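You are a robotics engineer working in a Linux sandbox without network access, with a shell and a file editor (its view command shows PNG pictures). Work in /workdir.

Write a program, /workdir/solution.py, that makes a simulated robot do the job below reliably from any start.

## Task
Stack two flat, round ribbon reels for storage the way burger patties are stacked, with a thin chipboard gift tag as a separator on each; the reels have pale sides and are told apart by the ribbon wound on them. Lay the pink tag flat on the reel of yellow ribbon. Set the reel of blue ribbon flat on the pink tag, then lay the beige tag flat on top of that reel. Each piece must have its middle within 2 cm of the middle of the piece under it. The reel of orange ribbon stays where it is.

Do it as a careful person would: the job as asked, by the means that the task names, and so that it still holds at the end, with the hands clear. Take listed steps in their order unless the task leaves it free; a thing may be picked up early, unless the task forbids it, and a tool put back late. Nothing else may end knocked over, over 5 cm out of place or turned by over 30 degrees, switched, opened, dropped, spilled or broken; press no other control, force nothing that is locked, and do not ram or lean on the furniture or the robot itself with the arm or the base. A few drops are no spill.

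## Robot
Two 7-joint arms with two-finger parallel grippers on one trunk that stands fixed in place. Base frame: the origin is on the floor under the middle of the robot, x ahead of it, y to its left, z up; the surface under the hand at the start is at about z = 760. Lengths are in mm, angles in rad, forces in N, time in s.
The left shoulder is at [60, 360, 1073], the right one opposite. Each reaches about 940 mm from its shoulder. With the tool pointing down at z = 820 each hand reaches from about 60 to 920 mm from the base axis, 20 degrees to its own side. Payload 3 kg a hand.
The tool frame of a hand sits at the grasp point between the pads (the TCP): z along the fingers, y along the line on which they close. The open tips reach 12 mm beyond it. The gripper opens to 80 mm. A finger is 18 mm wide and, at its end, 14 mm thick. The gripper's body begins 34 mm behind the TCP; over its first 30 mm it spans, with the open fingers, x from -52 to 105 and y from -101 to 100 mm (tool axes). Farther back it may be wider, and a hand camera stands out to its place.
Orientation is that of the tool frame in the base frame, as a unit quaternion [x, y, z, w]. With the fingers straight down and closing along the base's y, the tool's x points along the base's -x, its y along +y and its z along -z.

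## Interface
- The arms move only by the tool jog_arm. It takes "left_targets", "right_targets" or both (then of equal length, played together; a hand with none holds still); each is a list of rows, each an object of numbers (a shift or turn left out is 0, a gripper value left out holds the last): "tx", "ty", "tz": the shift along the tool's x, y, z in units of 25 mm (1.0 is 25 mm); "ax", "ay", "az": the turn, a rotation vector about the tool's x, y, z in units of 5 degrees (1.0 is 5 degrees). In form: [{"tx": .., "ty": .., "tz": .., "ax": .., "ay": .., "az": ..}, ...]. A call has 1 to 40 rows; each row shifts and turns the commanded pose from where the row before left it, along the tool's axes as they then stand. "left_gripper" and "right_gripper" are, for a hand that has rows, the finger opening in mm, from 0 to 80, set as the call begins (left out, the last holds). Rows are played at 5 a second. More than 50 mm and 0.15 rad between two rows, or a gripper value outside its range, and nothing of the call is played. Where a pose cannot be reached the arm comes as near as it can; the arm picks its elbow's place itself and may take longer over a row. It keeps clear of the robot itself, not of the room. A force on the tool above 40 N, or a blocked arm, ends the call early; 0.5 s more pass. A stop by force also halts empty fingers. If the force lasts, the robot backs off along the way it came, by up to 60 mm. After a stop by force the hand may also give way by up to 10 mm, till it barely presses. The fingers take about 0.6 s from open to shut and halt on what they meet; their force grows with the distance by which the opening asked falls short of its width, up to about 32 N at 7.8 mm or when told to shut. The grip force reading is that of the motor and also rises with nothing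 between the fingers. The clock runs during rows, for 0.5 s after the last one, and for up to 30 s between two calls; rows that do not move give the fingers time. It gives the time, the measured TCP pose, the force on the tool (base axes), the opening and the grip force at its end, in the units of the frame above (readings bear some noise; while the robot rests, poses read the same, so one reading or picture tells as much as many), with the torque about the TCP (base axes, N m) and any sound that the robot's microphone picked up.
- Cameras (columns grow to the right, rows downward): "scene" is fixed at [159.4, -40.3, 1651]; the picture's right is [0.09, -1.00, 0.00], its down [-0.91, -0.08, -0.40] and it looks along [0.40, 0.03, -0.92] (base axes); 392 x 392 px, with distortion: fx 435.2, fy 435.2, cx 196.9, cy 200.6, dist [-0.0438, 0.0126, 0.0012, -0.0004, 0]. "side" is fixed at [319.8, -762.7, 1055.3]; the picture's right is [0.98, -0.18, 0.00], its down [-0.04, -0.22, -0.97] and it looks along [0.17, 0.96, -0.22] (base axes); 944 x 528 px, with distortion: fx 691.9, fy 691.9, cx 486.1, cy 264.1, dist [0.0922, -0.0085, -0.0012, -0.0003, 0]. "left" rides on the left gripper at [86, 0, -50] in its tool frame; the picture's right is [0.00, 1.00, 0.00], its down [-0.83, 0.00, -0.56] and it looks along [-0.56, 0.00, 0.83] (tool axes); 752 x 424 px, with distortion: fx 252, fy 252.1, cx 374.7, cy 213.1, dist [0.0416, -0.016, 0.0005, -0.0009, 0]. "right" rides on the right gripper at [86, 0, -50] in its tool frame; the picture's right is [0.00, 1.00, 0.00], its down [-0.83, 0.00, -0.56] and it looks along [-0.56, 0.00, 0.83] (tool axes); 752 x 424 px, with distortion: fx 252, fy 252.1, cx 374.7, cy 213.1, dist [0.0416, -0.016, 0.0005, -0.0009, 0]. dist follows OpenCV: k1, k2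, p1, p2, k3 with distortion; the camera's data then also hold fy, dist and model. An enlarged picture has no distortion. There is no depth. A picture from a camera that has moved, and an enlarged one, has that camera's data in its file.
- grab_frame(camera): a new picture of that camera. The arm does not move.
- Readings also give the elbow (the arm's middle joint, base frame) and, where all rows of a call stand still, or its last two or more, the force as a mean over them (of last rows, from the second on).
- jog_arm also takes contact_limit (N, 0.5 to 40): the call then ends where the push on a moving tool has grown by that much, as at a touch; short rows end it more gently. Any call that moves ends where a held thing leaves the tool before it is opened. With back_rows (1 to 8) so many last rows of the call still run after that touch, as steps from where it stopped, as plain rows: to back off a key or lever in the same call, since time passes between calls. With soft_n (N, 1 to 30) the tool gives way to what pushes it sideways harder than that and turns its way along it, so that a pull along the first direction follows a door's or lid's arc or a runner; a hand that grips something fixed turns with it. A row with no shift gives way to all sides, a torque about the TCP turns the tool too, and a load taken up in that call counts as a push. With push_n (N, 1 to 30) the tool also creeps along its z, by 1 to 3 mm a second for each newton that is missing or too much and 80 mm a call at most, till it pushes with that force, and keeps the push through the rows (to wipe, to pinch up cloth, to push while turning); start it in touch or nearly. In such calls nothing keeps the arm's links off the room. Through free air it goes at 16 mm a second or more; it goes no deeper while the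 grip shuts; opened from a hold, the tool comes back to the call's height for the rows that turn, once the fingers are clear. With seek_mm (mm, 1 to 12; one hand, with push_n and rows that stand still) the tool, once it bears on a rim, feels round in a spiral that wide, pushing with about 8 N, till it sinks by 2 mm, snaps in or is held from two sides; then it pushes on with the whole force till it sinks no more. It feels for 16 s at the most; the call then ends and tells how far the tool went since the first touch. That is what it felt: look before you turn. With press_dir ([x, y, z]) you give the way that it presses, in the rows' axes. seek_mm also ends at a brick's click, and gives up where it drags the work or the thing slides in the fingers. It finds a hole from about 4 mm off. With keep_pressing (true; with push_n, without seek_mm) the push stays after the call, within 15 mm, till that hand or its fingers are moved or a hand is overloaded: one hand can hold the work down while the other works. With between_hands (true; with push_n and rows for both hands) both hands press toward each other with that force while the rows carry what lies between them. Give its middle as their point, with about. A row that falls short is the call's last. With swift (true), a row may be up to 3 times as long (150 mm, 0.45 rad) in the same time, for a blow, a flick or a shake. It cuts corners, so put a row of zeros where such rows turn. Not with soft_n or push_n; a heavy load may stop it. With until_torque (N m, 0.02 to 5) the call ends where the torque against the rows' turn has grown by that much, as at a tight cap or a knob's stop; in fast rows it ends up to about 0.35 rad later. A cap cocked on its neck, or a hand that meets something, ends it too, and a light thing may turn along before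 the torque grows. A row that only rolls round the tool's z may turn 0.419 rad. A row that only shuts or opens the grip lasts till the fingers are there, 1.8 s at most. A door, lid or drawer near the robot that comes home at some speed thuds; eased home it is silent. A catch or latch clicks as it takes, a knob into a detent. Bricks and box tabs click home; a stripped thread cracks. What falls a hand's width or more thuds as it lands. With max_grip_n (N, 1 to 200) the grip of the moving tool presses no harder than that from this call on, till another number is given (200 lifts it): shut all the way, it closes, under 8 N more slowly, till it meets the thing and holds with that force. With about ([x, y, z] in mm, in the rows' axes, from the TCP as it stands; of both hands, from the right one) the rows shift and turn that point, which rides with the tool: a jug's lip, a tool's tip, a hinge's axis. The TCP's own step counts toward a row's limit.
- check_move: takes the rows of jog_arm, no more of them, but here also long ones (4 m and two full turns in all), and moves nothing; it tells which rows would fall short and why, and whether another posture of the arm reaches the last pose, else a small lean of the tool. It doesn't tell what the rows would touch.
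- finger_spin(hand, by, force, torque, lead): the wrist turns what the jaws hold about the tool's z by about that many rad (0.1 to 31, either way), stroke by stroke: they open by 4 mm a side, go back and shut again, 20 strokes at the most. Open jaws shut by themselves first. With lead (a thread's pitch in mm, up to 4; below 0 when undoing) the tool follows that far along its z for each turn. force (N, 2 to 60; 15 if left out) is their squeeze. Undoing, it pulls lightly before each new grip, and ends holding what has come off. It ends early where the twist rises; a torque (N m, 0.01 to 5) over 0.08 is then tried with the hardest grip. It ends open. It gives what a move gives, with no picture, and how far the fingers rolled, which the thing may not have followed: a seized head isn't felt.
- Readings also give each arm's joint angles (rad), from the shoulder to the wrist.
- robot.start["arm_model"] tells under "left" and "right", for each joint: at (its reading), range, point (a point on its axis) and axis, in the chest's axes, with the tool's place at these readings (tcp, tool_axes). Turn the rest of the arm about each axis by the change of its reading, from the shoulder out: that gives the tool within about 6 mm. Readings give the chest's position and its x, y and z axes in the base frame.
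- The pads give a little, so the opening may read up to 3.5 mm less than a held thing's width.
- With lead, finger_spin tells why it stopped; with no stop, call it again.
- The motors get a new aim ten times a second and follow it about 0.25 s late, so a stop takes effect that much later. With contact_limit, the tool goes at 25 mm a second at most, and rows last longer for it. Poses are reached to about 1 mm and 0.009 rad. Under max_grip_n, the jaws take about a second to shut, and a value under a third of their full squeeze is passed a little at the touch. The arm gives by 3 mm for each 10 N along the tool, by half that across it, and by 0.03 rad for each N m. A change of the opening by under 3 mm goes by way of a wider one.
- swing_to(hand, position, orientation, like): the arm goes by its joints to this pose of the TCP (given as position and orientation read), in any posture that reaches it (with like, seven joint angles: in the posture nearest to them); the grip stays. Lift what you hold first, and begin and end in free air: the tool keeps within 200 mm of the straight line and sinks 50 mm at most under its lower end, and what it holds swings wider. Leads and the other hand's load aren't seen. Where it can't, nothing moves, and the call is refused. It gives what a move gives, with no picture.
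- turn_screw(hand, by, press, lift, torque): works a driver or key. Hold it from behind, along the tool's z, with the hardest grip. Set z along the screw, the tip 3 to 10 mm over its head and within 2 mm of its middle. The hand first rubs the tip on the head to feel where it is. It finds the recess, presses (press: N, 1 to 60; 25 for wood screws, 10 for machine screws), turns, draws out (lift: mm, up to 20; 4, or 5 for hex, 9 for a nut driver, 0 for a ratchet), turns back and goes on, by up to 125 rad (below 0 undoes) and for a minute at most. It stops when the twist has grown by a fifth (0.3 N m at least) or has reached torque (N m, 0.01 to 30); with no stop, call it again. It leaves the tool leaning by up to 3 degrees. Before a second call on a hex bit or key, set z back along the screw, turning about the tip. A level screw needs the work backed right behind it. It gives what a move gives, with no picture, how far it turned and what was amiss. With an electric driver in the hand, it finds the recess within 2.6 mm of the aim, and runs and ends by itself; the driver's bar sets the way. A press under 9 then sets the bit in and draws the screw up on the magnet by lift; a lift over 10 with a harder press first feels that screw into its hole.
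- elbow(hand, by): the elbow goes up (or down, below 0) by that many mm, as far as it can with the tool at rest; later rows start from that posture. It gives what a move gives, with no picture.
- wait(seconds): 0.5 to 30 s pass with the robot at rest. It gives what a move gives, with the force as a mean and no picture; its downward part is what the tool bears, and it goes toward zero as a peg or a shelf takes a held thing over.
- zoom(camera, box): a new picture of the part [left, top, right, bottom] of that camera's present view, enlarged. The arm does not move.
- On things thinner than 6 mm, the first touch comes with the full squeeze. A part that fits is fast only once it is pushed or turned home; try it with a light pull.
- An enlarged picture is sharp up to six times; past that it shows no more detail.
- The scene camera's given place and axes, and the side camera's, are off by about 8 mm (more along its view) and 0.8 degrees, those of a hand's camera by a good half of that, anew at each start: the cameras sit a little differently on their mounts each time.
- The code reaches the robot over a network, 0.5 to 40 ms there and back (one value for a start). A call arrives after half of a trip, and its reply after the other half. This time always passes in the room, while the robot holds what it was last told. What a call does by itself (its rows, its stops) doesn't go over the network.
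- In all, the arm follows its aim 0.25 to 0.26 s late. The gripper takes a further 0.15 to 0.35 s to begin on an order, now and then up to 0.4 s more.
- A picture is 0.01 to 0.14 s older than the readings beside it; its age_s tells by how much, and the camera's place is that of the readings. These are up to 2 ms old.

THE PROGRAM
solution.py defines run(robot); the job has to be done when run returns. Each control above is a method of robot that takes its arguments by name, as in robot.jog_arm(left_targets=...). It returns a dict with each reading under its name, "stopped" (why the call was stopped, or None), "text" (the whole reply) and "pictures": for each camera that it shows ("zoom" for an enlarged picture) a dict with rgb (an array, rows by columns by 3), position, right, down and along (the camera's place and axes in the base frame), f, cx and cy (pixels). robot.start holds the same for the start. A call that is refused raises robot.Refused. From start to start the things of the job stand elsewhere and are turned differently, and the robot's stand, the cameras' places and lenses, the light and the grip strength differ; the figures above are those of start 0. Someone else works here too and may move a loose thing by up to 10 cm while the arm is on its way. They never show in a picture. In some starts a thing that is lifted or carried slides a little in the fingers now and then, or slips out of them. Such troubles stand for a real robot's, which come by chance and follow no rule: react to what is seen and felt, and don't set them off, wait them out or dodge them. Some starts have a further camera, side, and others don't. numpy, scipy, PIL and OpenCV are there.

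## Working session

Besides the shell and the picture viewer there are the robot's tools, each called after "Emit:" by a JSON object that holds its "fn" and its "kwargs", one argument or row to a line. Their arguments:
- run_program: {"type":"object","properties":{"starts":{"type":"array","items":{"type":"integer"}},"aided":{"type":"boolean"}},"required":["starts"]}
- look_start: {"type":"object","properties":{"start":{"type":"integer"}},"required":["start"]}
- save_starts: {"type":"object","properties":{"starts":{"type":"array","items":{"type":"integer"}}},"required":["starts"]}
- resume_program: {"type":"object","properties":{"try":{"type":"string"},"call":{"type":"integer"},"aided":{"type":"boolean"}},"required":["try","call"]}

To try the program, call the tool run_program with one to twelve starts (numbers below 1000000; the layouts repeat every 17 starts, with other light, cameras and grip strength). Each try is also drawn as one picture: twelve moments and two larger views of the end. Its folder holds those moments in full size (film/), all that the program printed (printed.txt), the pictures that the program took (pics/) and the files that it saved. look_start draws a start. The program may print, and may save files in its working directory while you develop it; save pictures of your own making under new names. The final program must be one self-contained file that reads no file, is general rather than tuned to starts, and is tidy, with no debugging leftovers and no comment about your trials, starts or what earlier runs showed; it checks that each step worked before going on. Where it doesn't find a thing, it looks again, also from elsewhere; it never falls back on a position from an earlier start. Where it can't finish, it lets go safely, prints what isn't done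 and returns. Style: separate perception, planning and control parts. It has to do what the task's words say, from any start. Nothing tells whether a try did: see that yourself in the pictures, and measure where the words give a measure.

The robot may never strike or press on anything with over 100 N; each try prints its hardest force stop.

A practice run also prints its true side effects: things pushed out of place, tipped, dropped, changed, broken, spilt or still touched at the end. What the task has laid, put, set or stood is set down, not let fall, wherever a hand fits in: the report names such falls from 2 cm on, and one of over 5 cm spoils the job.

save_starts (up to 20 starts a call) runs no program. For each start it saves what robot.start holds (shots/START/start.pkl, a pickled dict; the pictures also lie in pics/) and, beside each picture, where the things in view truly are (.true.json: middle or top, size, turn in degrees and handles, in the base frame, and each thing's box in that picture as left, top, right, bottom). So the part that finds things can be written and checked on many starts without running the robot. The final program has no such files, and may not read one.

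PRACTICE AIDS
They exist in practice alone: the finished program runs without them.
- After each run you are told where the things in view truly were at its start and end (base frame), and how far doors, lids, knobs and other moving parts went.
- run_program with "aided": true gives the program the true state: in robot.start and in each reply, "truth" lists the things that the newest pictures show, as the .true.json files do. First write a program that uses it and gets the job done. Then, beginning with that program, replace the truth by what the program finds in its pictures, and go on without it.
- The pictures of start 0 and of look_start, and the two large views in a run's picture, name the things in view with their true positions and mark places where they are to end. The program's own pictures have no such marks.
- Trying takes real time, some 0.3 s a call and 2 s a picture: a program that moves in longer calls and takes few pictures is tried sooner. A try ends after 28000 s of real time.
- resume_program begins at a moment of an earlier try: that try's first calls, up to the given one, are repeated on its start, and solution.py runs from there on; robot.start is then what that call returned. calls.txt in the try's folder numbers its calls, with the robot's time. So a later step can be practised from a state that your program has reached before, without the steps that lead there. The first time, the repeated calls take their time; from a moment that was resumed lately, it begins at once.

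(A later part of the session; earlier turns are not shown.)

View /workdir/m_hand_a.png

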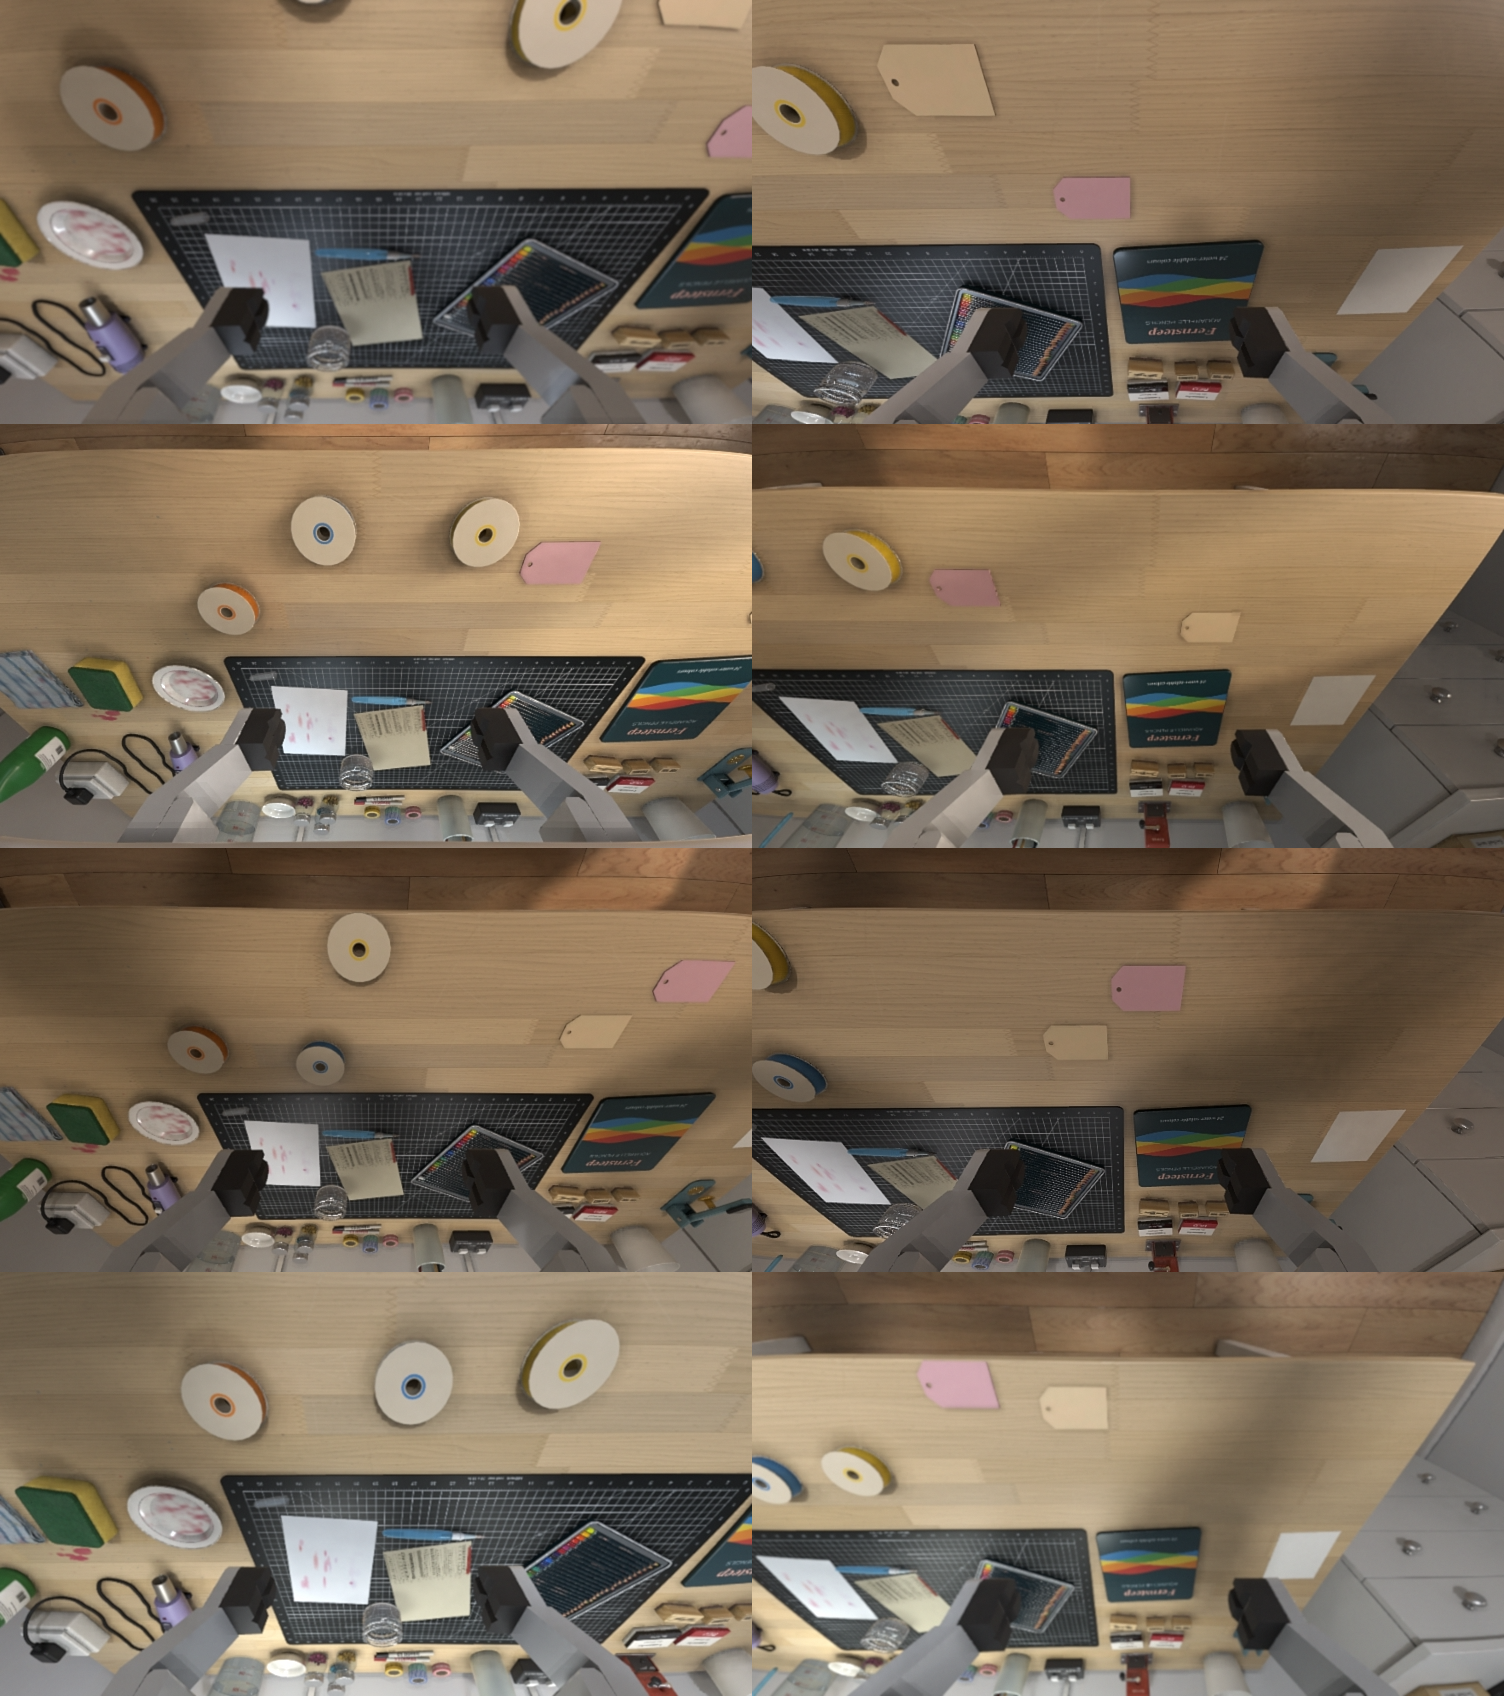

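View /workdir/shots/0/pics/000_side.png

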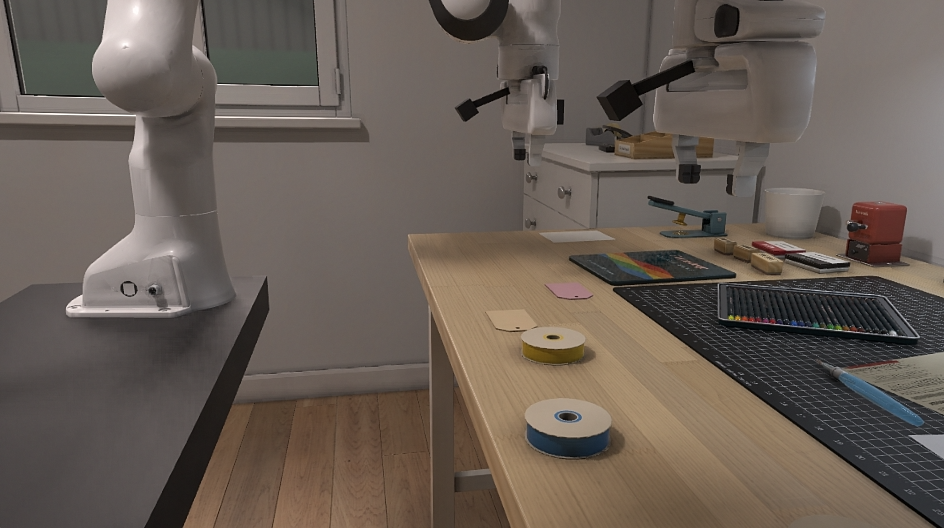

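```bash
mkdir -p /workdir/dev; cd /workdir; cat > dev/ctl0.py <<'E'
import numpy as np, time
from scipy.spatial.transform import Rotation as Rot
def down(yaw): return Rot.from_euler('z',yaw,degrees=True)*Rot.from_quat([0,1,0,0])
class Arm:
    def __init__(s,robot,side): s.robot=robot; s.side=side; s.r=robot.start
    @property
    def p(s): return np.array(s.r[s.side+'_position'],float)
    @property
    def R(s): return Rot.from_quat(s.r[s.side+'_orientation'])
    def rows(s,p,R,step=40,turn=0.13):
        d=np.array(p,float)-s.p; rv=(s.R.inv()*R).as_rotvec()
        n=int(max(1,np.ceil(np.linalg.norm(d)/step),np.ceil(np.linalg.norm(rv)/turn)))
        out=[];C=s.R
        for i in range(n):
            t=C.inv().apply(d/n)/25; a=np.degrees(rv/n)/5
            out.append(dict(tx=t[0],ty=t[1],tz=t[2],ax=a[0],ay=a[1],az=a[2])); C=C*Rot.from_rotvec(rv/n)
        return [{k:float(v) for k,v in r.items()} for r in out]
    def jog(s,rows,grip=None,tag='',**kw):
        kw[s.side+'_targets']=rows
        if grip is not None: kw[s.side+'_gripper']=grip
        t=time.time(); s.r=r=s.robot.jog_arm(**kw)
        e=(down(0).inv()*s.R)
        print(tag,'t',r['t'],s.p,np.round((s.R*down(0).inv()).as_rotvec(degrees=True),2),'F',r[s.side+'_contact_force'],'T',r[s.side+'_torque'],'w',r[s.side+'_width'],r[s.side+'_finger_force'],'stop',r['stopped'],list(r['pictures']),round(time.time()-t,1))
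        return r
    def go(s,p,yaw,step=40,**kw): return s.jog(s.rows(p,down(yaw),step),**kw)
    def grip(s,w,n=1,**kw): return s.jog([{}]*n,grip=w,**kw)
def truth(r):
    print('   ',[(t['name'][:4],t['centre'],t.get('yaw'),t.get('tilt')) for t in r.get('truth',[]) if 'reel' in t['name'] or 'tag' in t['name']])
E
cat dev/ctl0.py > solution.py; cat >> solution.py <<'E'
def run(robot):
    L=Arm(robot,'left'); R=Arm(robot,'right')
    print(type(robot.start['truth'])); print(dir(robot))
    c=robot.check_move(left_targets=L.rows([700,-250,772],down(-90),step=500,turn=1)); print({k:v for k,v in c.items() if k!='pictures'})
    c=robot.check_move(left_targets=L.rows([600,100,772],down(-90),step=500,turn=1)); print({k:v for k,v in c.items() if k!='pictures'})
    r=R.go([560,-400,1000],0); print(r['text']); print(r.keys())
    def tag(src,dst,ztop):
        L.go([*src,860],-90,tag='above'); truth(L.r)
        robot.grab_frame(camera='left')
        L.go([*src,785],-90,tag='low',grip=76)
        robot.grab_frame(camera='left')
        r=L.go([*src,765],-90,step=2,tag='touch',contact_limit=3); print(r['text'])
        L.grip(76,3,tag='still')
        L.grip(0,tag='shut',max_grip_n=15)
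        robot.grab_frame(camera='left')
        L.go([*src,ztop+12+15],-90,step=10,tag='lift'); truth(L.r)
        robot.grab_frame(camera='left'); 
        L.go([dst[0],dst[1]+75,ztop+12+15],-90,step=25,tag='near'); truth(L.r)
        robot.grab_frame(camera='left')
        L.go([*dst,ztop+12+8],-90,step=25,tag='over'); truth(L.r)
        robot.grab_frame(camera='left')
        L.go([*dst,ztop+12-5],-90,step=2,tag='set',contact_limit=2); truth(L.r)
        L.grip(70,tag='open')
        L.go([*dst,880],-90,tag='up'); truth(L.r)
        robot.grab_frame(camera='left')
        L.go([560,300,950],-90,tag='away')
    tag([642,239],[542,-15],779)
    src=[497,-217]; dst=[542,-15]
    R.go([*src,860],0,tag='above'); robot.grab_frame(camera='right'); truth(R.r)
    R.go([*src,800],0,tag='low'); robot.grab_frame(camera='right')
    robot.zoom(camera='right',box=[225,200,525,400])
    R.go([*src,775],0,step=3,tag='around',contact_limit=3); robot.grab_frame(camera='right')
    R.grip(0,tag='shut',max_grip_n=20)
    R.go([*src,810],0,step=10,tag='lift'); robot.grab_frame(camera='right'); truth(R.r)
    R.go([dst[0]+75,dst[1],815],0,step=25,tag='near'); robot.grab_frame(camera='right'); truth(R.r)
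    R.go([*dst,805],0,step=25,tag='over'); robot.grab_frame(camera='right'); truth(R.r)
    R.go([*dst,790],0,step=2,tag='set',contact_limit=2); truth(R.r)
    R.grip(80,tag='open')
    R.go([*dst,880],0,step=10,tag='up'); robot.grab_frame(camera='right'); truth(R.r)
    R.go([560,-400,1000],0)
    tag([521,111],[542,-15],801.5)
E
```

```text
(no output)
```

Emit:
{"fn": "run_program", "kwargs": {
  "starts": [0],
  "aided": true
}}

```text
start 0: the program ran to its end; ended at 65 s after 60 calls; force stops 0; side effects: none; picture: runs/002_start0/film.png
truly, at the start (base frame, mm): chipboard gift tag middle [642.0, 239.0, 761.0], turned -90.0 degrees; ribbon reel middle [542.0, -15.0, 769.0], turned 50.0 degrees; ribbon reel middle [497.0, -217.0, 769.0], turned 46.0 degrees; chipboard gift tag middle [521.0, 111.0, 761.0], turned -90.0 degrees; water brush middle [812.0, -178.0, 769.0], turned -89.0 degrees; ribbon reel middle [615.0, -420.0, 769.0], turned -90.0 degrees; pencil tin lid middle [825.0, 365.0, 763.0], turned -86.0 degrees; brush cap middle [750.0, -407.0, 768.0], turned 10.0 degrees; lemon pencil middle [838.0, 114.0, 769.0], turned -119.0 degrees; yellow pencil middle [845.0, 109.0, 769.0], turned -119.0 degrees; scrap paper middle [891.0, -342.0, 763.0]; craft mat middle [938.0, -113.0, 761.0], turned -90.0 degrees; birthday card middle [950.0, -165.0, 763.0]; orange pencil middle [852.0, 105.0, 769.0], turned -119.0 degrees; scarlet pencil middle [859.0, 101.0, 769.0], turned -119.0 degrees; cherry pencil middle [867.0, 97.0, 769.0], turned -119.0 degrees
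truly, at the end (base frame, mm): chipboard gift tag middle [540.0, -13.0, 780.0], turned -90.0 degrees; ribbon reel middle [542.0, -15.0, 769.0], turned 50.0 degrees; ribbon reel middle [541.0, -13.0, 791.0], turned 46.0 degrees; chipboard gift tag middle [544.0, -15.0, 803.0], turned -90.0 degrees; ribbon reel middle [615.0, -420.0, 769.0], turned -90.0 degrees; brush cap middle [750.0, -407.0, 768.0], turned 10.0 degrees; pencil tin lid middle [825.0, 365.0, 763.0], turned -86.0 degrees; mixing saucer middle [775.0, -540.0, 768.0], turned -90.0 degrees; lemon pencil middle [838.0, 114.0, 769.0], turned -119.0 degrees; yellow pencil middle [845.0, 109.0, 769.0], turned -119.0 degrees; orange pencil middle [852.0, 105.0, 769.0], turned -119.0 degrees; water brush middle [812.0, -178.0, 769.0], turned -89.0 degrees; sponge middle [760.0, -670.0, 776.0]; scarlet pencil middle [859.0, 101.0, 769.0], turned -119.0 degrees; scrap paper middle [891.0, -342.0, 763.0]; cherry pencil middle [867.0, 97.0, 769.0], turned -119.0 degrees
d): the force on the tool changed by as much as was asked; the commanded pose now lies on the row's line, as far along as the tool got
still t 52.1 [523.4 111.3 771.9] [  0.    0.  -89.6] F [0.9, -0.3, 0.3] T [0.01, 0.0, 0.0] w 76.0 0.0 stop None [] 0.5
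shut t 54.2 [523.4 111.3 771.9] [  0.    0.  -89.6] F [0.2, 0.0, 0.0] T [0.02, 0.01, -0.05] w 54.9 15.4 stop None [] 1.0
lift t 56.5 [519.9 110.7 828.3] [  0.13  -0.13 -89.92] F [-0.5, -0.9, -0.1] T [-0.02, 0.0, -0.01] w 54.9 14.2 stop None [] 1.5
    [('chip', [540.0, -13.0, 781.0], -90.0, 0), ('ribb', [542.0, -15.0, 769.0], 50.0, 0), ('ribb', [541.0, -13.0, 792.0], 46.0, 0), ('chip', [520.0, 111.0, 817.0], -90.0, 0), ('ribb', [615.0, -420.0, 769.0], -90.0, 0)]
near t 57.7 [541.   60.3 827.7] [  0.13   0.   -90.32] F [0.2, 0.1, -0.5] T [0.0, -0.01, 0.02] w 54.9 14.2 stop None [] 0.8
    [('chip', [540.0, -13.0, 781.0], -90.0, 0), ('ribb', [542.0, -15.0, 769.0], 50.0, 0), ('ribb', [541.0, -13.0, 792.0], 46.0, 0), ('chip', [541.0, 60.0, 816.0], -90.0, 0), ('ribb', [615.0, -420.0, 769.0], -90.0, 0)]
over t 59.1 [542.8 -12.9 821.5] [  0.13   0.13 -89.84] F [0.3, 0.8, 0.3] T [-0.03, -0.01, 0.01] w 54.9 13.0 stop None [] 1.0
    [('chip', [540.0, -13.0, 781.0], -90.0, 0), ('ribb', [542.0, -15.0, 769.0], 50.0, 0), ('ribb', [541.0, -13.0, 792.0], 46.0, 0), ('chip', [543.0, -13.0, 810.0], -90.0, 0), ('ribb', [615.0, -420.0, 769.0], -90.0, 0)]
set t 60.9 [544.2 -15.5 813.9] [  0.     0.13 -89.84] F [-0.2, -0.2, 0.4] T [0.02, -0.03, -0.01] w 54.9 14.2 stop stopped in row 6 (left hand): the force on the tool changed by as much as was asked; the commanded pose now lies on the row's line, as far along as the tool got [] 1.7
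    [('chip', [540.0, -13.0, 780.0], -90.0, 0), ('ribb', [542.0, -15.0, 769.0], 50.0, 0), ('ribb', [541.0, -13.0, 791.0], 46.0, 0), ('chip', [544.0, -16.0, 803.0], -90.0, 0), ('ribb', [615.0, -420.0, 769.0], -90.0, 0)]
open t 62.0 [544.2 -15.5 813.9] [  0.     0.13 -89.84] F [-0.6, 0.5, -0.2] T [0.0, -0.02, -0.01] w 70.2 0.0 stop None [] 1.5
up t 63.0 [542.9 -14.3 878.8] [  0.    -0.25 -90.32] F [-0.3, 0.6, -0.2] T [0.01, -0.01, -0.01] w 70.2 0.1 stop None [] 0.7
    [('chip', [540.0, -13.0, 780.0], -90.0, 0), ('ribb', [542.0, -15.0, 769.0], 50.0, 0), ('ribb', [541.0, -13.0, 791.0], 46.0, 0), ('chip', [544.0, -15.0, 803.0], -90.0, 0), ('ribb', [615.0, -420.0, 769.0], -90.0, 0)]
away t 65.4 [557.7 301.7 950.3] [  0.    -0.13 -89.92] F [0.4, 0.7, 0.1] T [-0.01, 0.03, -0.02] w 70.2 0.0 stop None [] 1.1
```

```bash
cd /workdir; ls runs/002_start0 runs/002_start0/pics | head -60; cut -c1-330 runs/002_start0/printed.txt | grep -v "^    \[" | grep -v "^left_\|^right_\|^chest" | head -60; head -8 runs/002_start0/calls.txt
```

```text
runs/002_start0:
calls.txt
film
film.png
pics
printed.txt
solution.py

runs/002_start0/pics:
000_left.json
000_left.png
000_right.json
000_right.png
000_scene.json
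000_scene.png
000_side.json
000_side.png
006_left.json
006_left.png
008_left.json
008_left.png
013_left.json
013_left.png
015_left.json
015_left.png
017_left.json
017_left.png
020_left.json
020_left.png
024_left.json
024_left.png
028_right.json
028_right.png
030_right.json
030_right.png
031_zoom.json
031_zoom.png
034_right.json
034_right.png
037_right.json
037_right.png
040_right.json
040_right.png
042_right.json
042_right.png
047_right.json
047_right.png
051_left.json
051_left.png
053_left.json
053_left.png
058_left.json
058_left.png
060_left.json
060_left.png
062_left.json
062_left.png
064_left.json
064_left.png
069_left.json
<class 'list'>
['Refused', '__class__', '__delattr__', '__dict__', '__dir__', '__doc__', '__eq__', '__firstlineno__', '__format__', '__ge__', '__getattr__', '__getattribute__', '__getstate__', '__gt__', '__hash__', '__init__', '__init_subclass__', '__le__', '__lt__', '__module__', '__ne__', '__new__', '__reduce__', '__reduce_ex__', '__repr__',
{'stopped': None, 'text': 'left hand would fall short: row 2 (row 2: the arm would meet the other arm; short by 249.0 mm and 0.681 rad; no clear posture reaches the last pose from here)', 'left hand would fall short': 'row 2 (row 2: the arm would meet the other arm; short by 249.0 mm and 0.681 rad; no clear posture reaches the l
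{'stopped': None, 'text': 'every row is in reach', 'every row is in reach': '', 'truth': [{'name': 'chipboard gift tag', 'centre': [642.0, 239.0, 761.0], 'size': [88.0, 56.0, 2.0], 'yaw': -90.0, 'tilt': 0, 'foot_top_z': [759.0, 762.0]}, {'name': 'ribbon reel', 'centre': [542.0, -15.0, 769.0], 'size': [76.0, 76.0, 20.0], 'yaw': 5
 t 2.1 [ 557.6 -401.7 1000.8] [ 0.11 -0.11  0.  ] F [-0.7, -1.0, 0.4] T [-0.05, 0.04, 0.01] w 80.1 0.1 stop None [] 0.9
t: 2.1
right joints allow a turn about the tool's z of: [2.094, -3.491]
dict_keys(['stopped', 'text', 't', 'left_position', 'left_orientation', 'left_contact_force', 'left_torque', 'left_width', 'left_finger_force', 'left_joint angles', 'left_elbow', 'right_position', 'right_orientation', 'right_contact_force', 'right_torque', 'right_width', 'right_finger_force', 'right_joint angles', 'right_elbow',
above t 5.2 [641.2 239.4 861.2] [  0.     0.25 -89.92] F [0.2, 0.3, 0.5] T [0.0, 0.0, 0.03] w 79.9 0.0 stop None [] 1.3
low t 6.7 [641.7 238.3 784.3] [  0.    -0.13 -89.92] F [0.5, -0.1, -0.6] T [0.0, -0.02, -0.02] w 76.0 0.1 stop None [] 0.7
touch t 9.0 [643.1 237.9 772. ] [  0.    -0.13 -89.92] F [1.2, -1.1, -0.3] T [-0.03, 0.0, 0.01] w 76.0 0.0 stop stopped in row 9 (left hand): the force on the tool changed by as much as was asked; the commanded pose now lies on the row's line, as far along as the tool got [] 1.0
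t: 9.0
left joints allow a turn about the tool's z of: [2.967, -4.014]
stopped in row 9 (left hand): the force on the tool changed by as much as was asked; the commanded pose now lies on the row's line, as far along as the tool got
still t 10.1 [643.1 238.  772. ] [  0.    -0.13 -89.92] F [0.0, 0.6, 1.0] T [0.02, 0.03, 0.03] w 76.0 0.1 stop None [] 0.6
shut t 12.1 [643.1 238.  772. ] [  0.    -0.13 -89.92] F [0.1, -0.1, -0.4] T [0.01, -0.01, 0.02] w 55.2 15.3 stop None [] 1.0
lift t 13.6 [642.2 238.6 806.9] [  0.    -0.13 -90.4 ] F [0.0, 0.6, -1.1] T [0.04, 0.02, -0.03] w 55.2 15.2 stop None [] 1.0
near t 16.0 [544.3  61.6 803.5] [ -0.25   0.25 -89.84] F [0.4, 1.0, -0.1] T [-0.05, 0.01, 0.0] w 55.2 15.3 stop None [] 1.6
over t 17.4 [542.2 -16.5 800.7] [  0.13  -0.25 -89.84] F [0.6, 0.5, 0.0] T [0.0, 0.0, -0.01] w 55.2 15.0 stop None [] 1.0
set t 19.3 [540.2 -14.3 791.9] [  0.25   0.13 -90.16] F [0.4, 0.3, -0.4] T [0.0, 0.03, 0.01] w 55.2 15.2 stop stopped in row 7 (left hand): the force on the tool changed by as much as was asked; the commanded pose now lies on the row's line, as far along as the tool got [] 1.4
open t 20.4 [540.3 -14.2 792. ] [  0.25   0.13 -90.16] F [0.0, 0.1, 0.2] T [-0.01, 0.05, 0.02] w 70.2 0.1 stop None [] 0.9
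up t 21.6 [541.  -17.3 879.4] [ -0.13   0.13 -90.16] F [-0.3, 0.1, -0.9] T [0.0, 0.05, 0.04] w 70.2 0.0 stop None [] 0.7
away t 24.0 [560.9 303.6 946.2] [ -0.25  -0.25 -89.84] F [0.3, 0.6, 0.5] T [0.04, -0.02, 0.0] w 70.2 0.0 stop None [] 1.1
above t 25.9 [ 496.3 -217.   857.4] [-0.11  0.   -0.11] F [-0.1, -0.8, 0.6] T [0.0, 0.06, 0.01] w 80.1 0.1 stop None [] 1.1
low t 26.9 [ 497.9 -217.5  802.7] [0. 0. 0.] F [0.4, -0.1, 0.4] T [-0.01, 0.0, 0.0] w 80.1 0.0 stop None [] 0.6
around t 29.5 [ 497.  -215.3  774.6] [0. 0. 0.] F [-0.4, 0.3, 0.6] T [0.0, -0.01, 0.02] w 80.1 0.3 stop None [] 1.2
shut t 30.9 [ 496.9 -215.3  774.5] [0. 0. 0.] F [0.1, -0.7, 0.9] T [0.02, 0.01, 0.01] w 75.5 19.2 stop None [] 0.9
lift t 32.2 [ 496.3 -217.2  809.9] [0. 0. 0.] F [-0.6, -0.2, -0.1] T [-0.04, -0.01, 0.0] w 75.5 19.1 stop None [] 1.2
near t 34.8 [617.2 -16.3 813.7] [0. 0. 0.] F [-0.3, 0.9, -0.6] T [0.03, 0.02, -0.03] w 75.5 19.9 stop None [] 2.3
over t 36.2 [540.9 -14.2 808.2] [ 0.   -0.11  0.  ] F [-0.9, -0.7, 0.2] T [-0.01, 0.01, 0.02] w 75.5 19.7 stop None [] 1.2
set t 38.4 [541.3 -13.8 796.3] [0. 0. 0.] F [-0.6, 0.3, 0.1] T [0.01, -0.01, 0.02] w 75.5 20.1 stop stopped in row 8 (right hand): the force on the tool changed by as much as was asked; the commanded pose now lies on the row's line, as far along as the tool got [] 1.8
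open t 39.5 [541.3 -13.9 796.3] [0. 0. 0.] F [-0.1, 0.6, 0.2] T [-0.01, 0.0, 0.03] w 80.1 0.0 stop None [] 1.0
up t 41.8 [543.4 -15.7 878.6] [0. 0. 0.] F [-0.3, 0.6, 0.4] T [0.0, 0.02, 0.0] w 80.1 0.1 stop None [] 1.0
 t 45.4 [ 561.5 -398.9 1002.8] [0.   0.23 0.  ] F [-0.4, 0.6, -0.3] T [-0.03, 0.03, -0.01] w 80.1 0.0 stop None [] 1.6
above t 47.3 [519.6 110.5 857.7] [  0.     0.13 -90.16] F [0.0, 0.5, -0.7] T [-0.02, 0.02, 0.0] w 70.2 0.1 stop None [] 0.9
low t 48.2 [520.6 110.5 785.6] [ -0.13   0.13 -90.16] F [-0.8, -0.1, 0.9] T [0.02, -0.04, -0.03] w 76.0 0.0 stop None [] 0.5
touch t 50.9 [523.4 111.3 772. ] [  0.    0.  -89.6] F [-0.7, -0.6, -0.3] T [0.01, 0.0, 0.02] w 76.0 0.1 stop stopped in row 11 (left hand): the force on the tool changed by as much as was asked; the commanded pose now lies on the row's line, as far along as the tool got [] 1.1
t: 50.9
left joints allow a turn about the tool's z of: [3.316, -3.84]
stopped in row 11 (left hand): the force on the tool changed by as much as was asked; the commanded pose now lies on the row's line, as far along as the tool got
still t 52.1 [523.4 111.3 771.9] [  0.    0.  -89.6] F [0.9, -0.3, 0.3] T [0.01, 0.0, 0.0] w 76.0 0.0 stop None [] 0.5
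shut t 54.2 [523.4 111.3 771.9] [  0.    0.  -89.6] F [0.2, 0.0, 0.0] T [0.02, 0.01, -0.05] w 54.9 15.4 stop None [] 1.0
lift t 56.5 [519.9 110.7 828.3] [  0.13  -0.13 -89.92] F [-0.5, -0.9, -0.1] T [-0.02, 0.0, -0.01] w 54.9 14.2 stop None [] 1.5
near t 57.7 [541.   60.3 827.7] [  0.13   0.   -90.32] F [0.2, 0.1, -0.5] T [0.0, -0.01, 0.02] w 54.9 14.2 stop None [] 0.8
over t 59.1 [542.8 -12.9 821.5] [  0.13   0.13 -89.84] F [0.3, 0.8, 0.3] T [-0.03, -0.01, 0.01] w 54.9 13.0 stop None [] 1.0
set t 60.9 [544.2 -15.5 813.9] [  0.     0.13 -89.84] F [-0.2, -0.2, 0.4] T [0.02, -0.03, -0.01] w 54.9 14.2 stop stopped in row 6 (left hand): the force on the tool changed by as much as was asked; the commanded pose now lies on the row's line, as far along as the tool got [] 1.7
open t 62.0 [544.2 -15.5 813.9] [  0.     0.13 -89.84] F [-0.6, 0.5, -0.2] T [0.0, -0.02, -0.01] w 70.2 0.0 stop None [] 1.5
up t 63.0 [542.9 -14.3 878.8] [  0.    -0.25 -90.32] F [-0.3, 0.6, -0.2] T [0.01, -0.01, -0.01] w 70.2 0.1 stop None [] 0.7
away t 65.4 [557.7 301.7 950.3] [  0.    -0.13 -89.92] F [0.4, 0.7, 0.1] T [-0.01, 0.03, -0.02] w 70.2 0.0 stop None [] 1.1
1 0.1 s check_move
2 0.1 s check_move
3 2.1 s jog_arm
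4 5.2 s jog_arm
5 5.2 s grab_frame
6 6.7 s jog_arm
7 6.7 s grab_frame
8 9.0 s jog_arm
```

View /workdir/runs/002_start0/film.png

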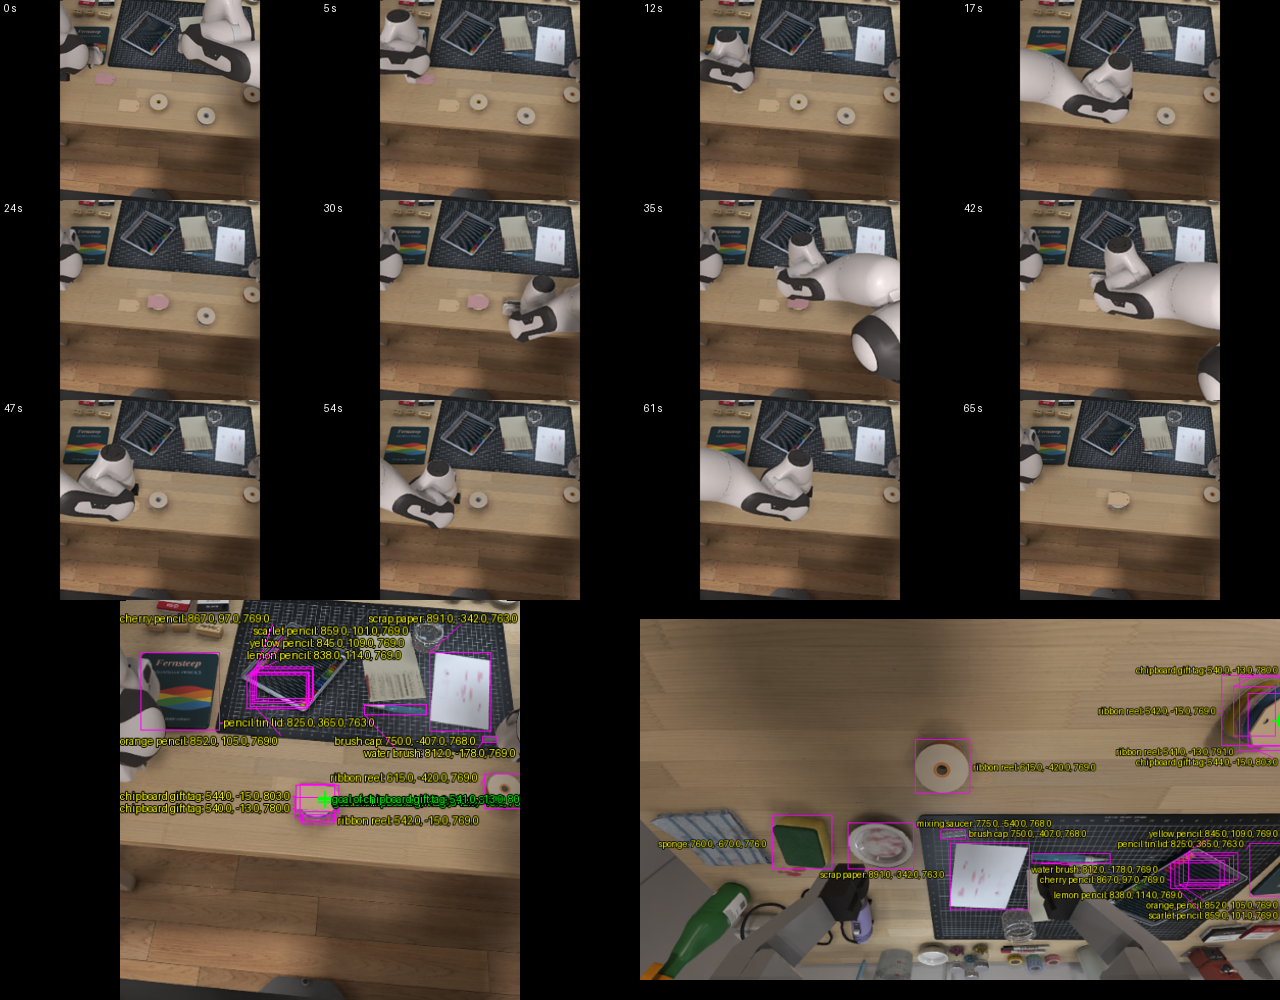

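```bash
cd /workdir; cat > dev/mont.py <<'E'
import sys
from PIL import Image, ImageDraw
def mont(files,out,cols=2,size=(752,424)):
    rows=(len(files)+cols-1)//cols
    W=Image.new('RGB',(size[0]*cols,size[1]*rows))
    for i,f in enumerate(files):
        im=Image.open(f).convert('RGB'); im.thumbnail(size); ImageDraw.Draw(im).text((3,3),'/'.join(f.split('/')[-3:]),fill=(255,255,0))
        W.paste(im,((i%cols)*size[0],(i//cols)*size[1]))
    W.save(out)
if __name__=='__main__':
    out=sys.argv[1]; cols=int(sys.argv[2]); w=int(sys.argv[3])
    mont(sys.argv[4:],out,cols,(w,w*424//752))
E
P=runs/002_start0/pics; python3 dev/mont.py m1.png 2 752 $P/006_left.png $P/008_left.png $P/013_left.png $P/017_left.png $P/020_left.png $P/024_left.png;  python3 dev/mont.py m2.png 2 752 $P/028_right.png $P/030_right.png $P/031_zoom.png $P/034_right.png $P/040_right.png $P/047_right.png; cat $P/031_zoom.json $P/030_right.json
```

```text
{"position": [411.5, -216.6, 852.7], "right": [0.0029, 1.0, 0.0006], "down": [0.8271, -0.0027, 0.562], "along": [0.562, -0.0011, -0.8271], "f": 539.2, "cx": 374.7, "cy": 28.0, "age_s": 0.02}{"position": [411.5, -216.6, 852.8], "right": [0.0029, 1.0, 0.0006], "down": [0.827, -0.0028, 0.5621], "along": [0.5621, -0.0011, -0.827], "f": 252.0, "cx": 374.7, "cy": 213.1, "fy": 252.1, "dist": [0.0416, -0.016, 0.0005, -0.0009, 0], "model": "radial", "age_s": 0.013}
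```

View /workdir/m1.png

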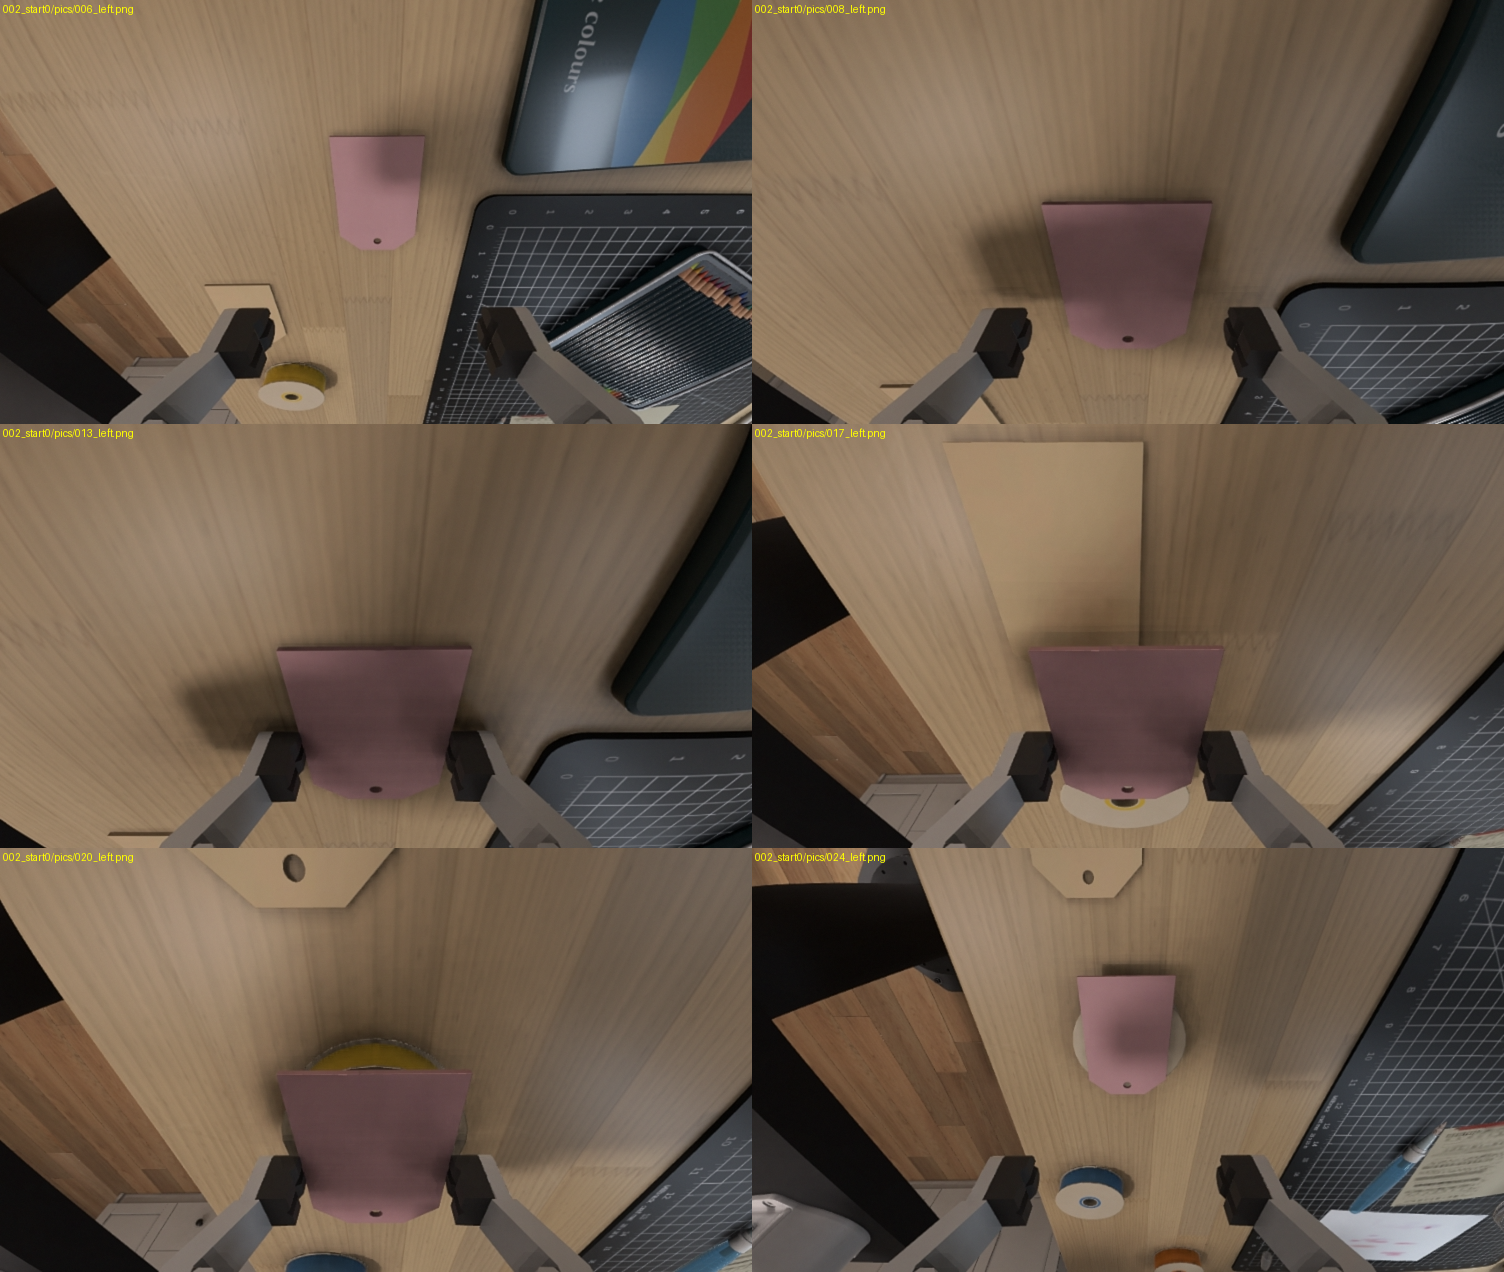

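View /workdir/m2.png

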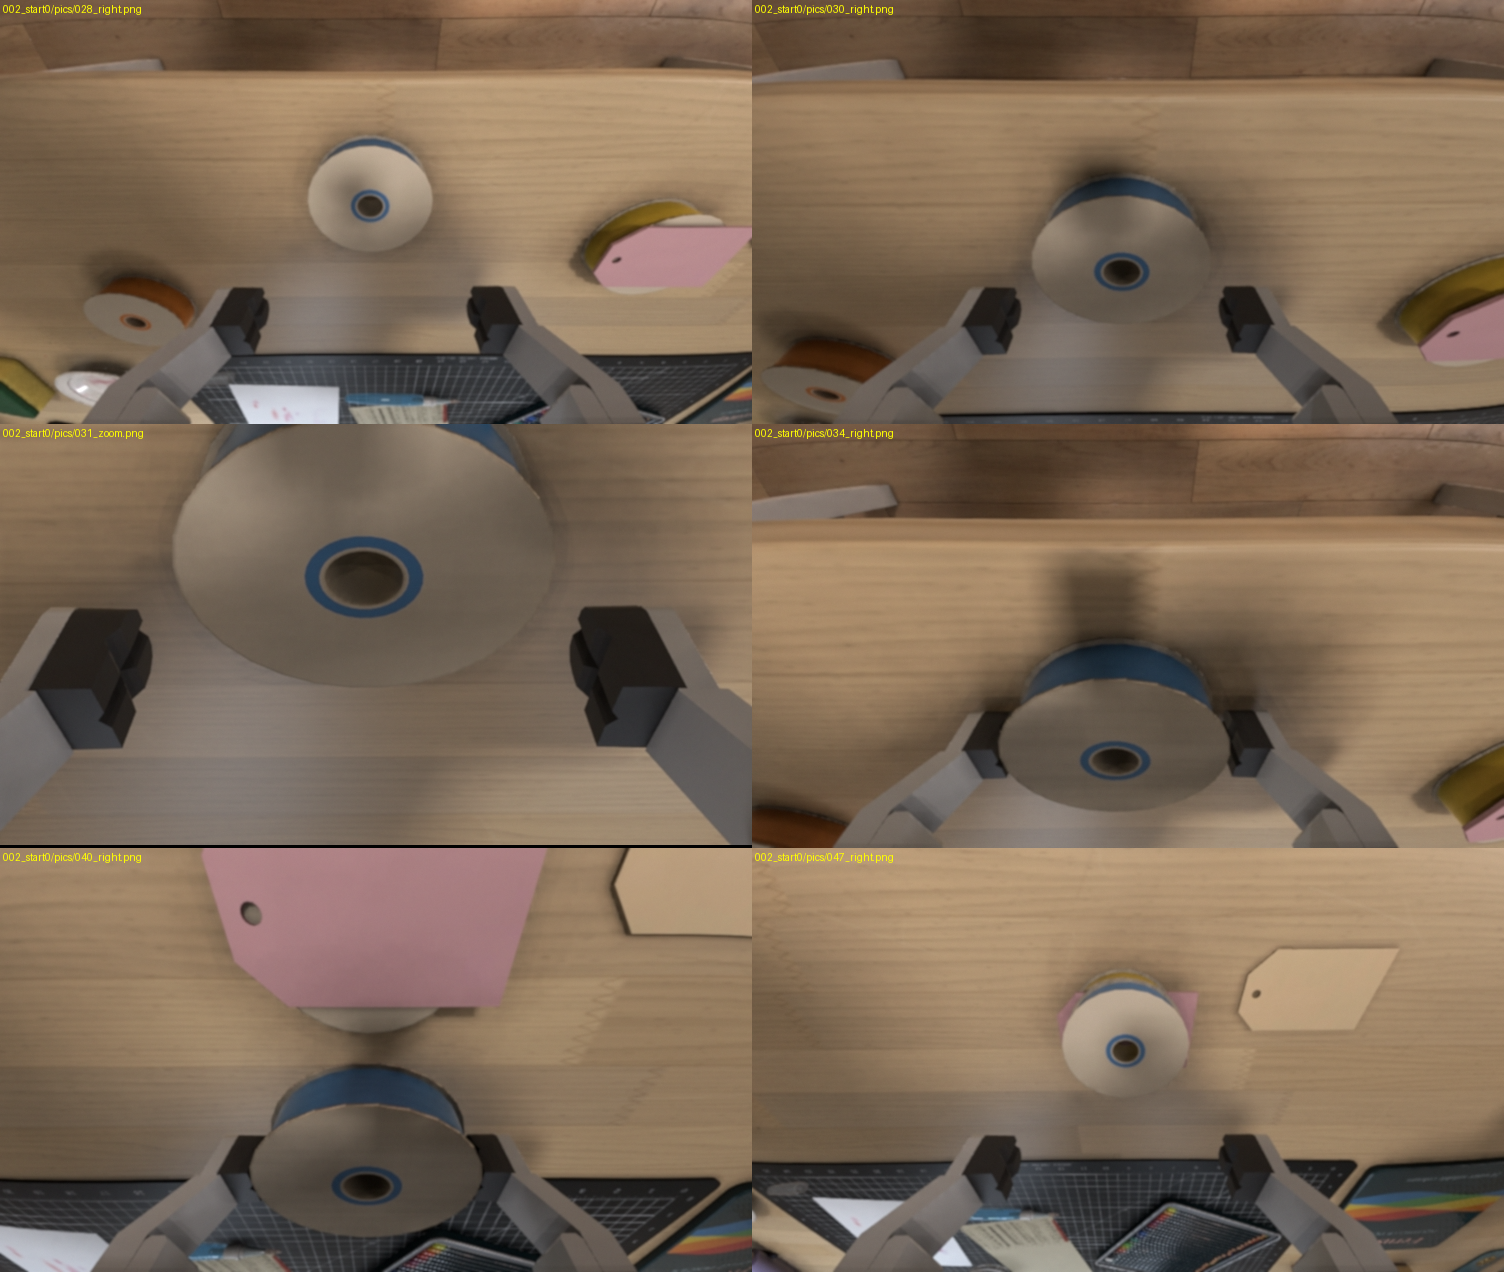

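```bash
cd /workdir; cat > dev/io0.py <<'E'
import json, numpy as np, cv2
from PIL import Image
def load(path):
    d=json.load(open(path[:-4]+'.json'))
    for k in ('position','right','down','along','dist'):
        if k in d: d[k]=np.array(d[k],float)
    d['rgb']=np.array(Image.open(path).convert('RGB')); return d
def project(d,P):
    q=(P-d['position'])@np.array([d['right'],d['down'],d['along']]).T
    x,y=q[...,0]/q[...,2],q[...,1]/q[...,2]; k1,k2,p1,p2,k3=d.get('dist',np.zeros(5)); r=x*x+y*y
    s=1+k1*r+k2*r*r
    return np.stack([d['f']*(x*s+2*p1*x*y+p2*(r+2*x*x))+d['cx'],d.get('fy',d['f'])*(y*s+p1*(r+2*y*y)+2*p2*x*y)+d['cy']],-1)
def ortho(d,c,z,half,res):
    a=np.arange(-half,half,res); X,Y=np.meshgrid(c[0]+a,c[1]+a)
    uv=project(d,np.stack([X,Y,X*0+z],-1)).astype(np.float32)
    return cv2.remap(d['rgb'],uv[...,0],uv[...,1],cv2.INTER_CUBIC)
E
python3 - <<'E'
import sys; sys.path.insert(0,'dev')
from io0 import *
P='runs/002_start0/pics/'
ims=[ortho(load(P+'006_left.png'),(642,239),761.7,60,0.2),ortho(load(P+'051_left.png'),(521,111),761.7,60,0.2),ortho(load(P+'030_right.png'),(497,-217),779.5,60,0.2),
ortho(load(P+'040_right.png'),(540,-13),782,60,0.2),ortho(load(P+'053_left.png'),(521,111),761.7,60,0.2),ortho(load(P+'031_zoom.png'),(497,-217),779.5,60,0.2)]
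ims=[np.ascontiguousarray(i) for i in ims]
for im in ims:
    for k in range(0,600,50):
        cv2.line(im,(k,0),(k,8),(0,255,0)); cv2.line(im,(0,k),(8,k),(0,255,0))
Image.fromarray(np.vstack([np.hstack(ims[:3]),np.hstack(ims[3:])])).save('m1.png')
E
```

```text
(no output)
```

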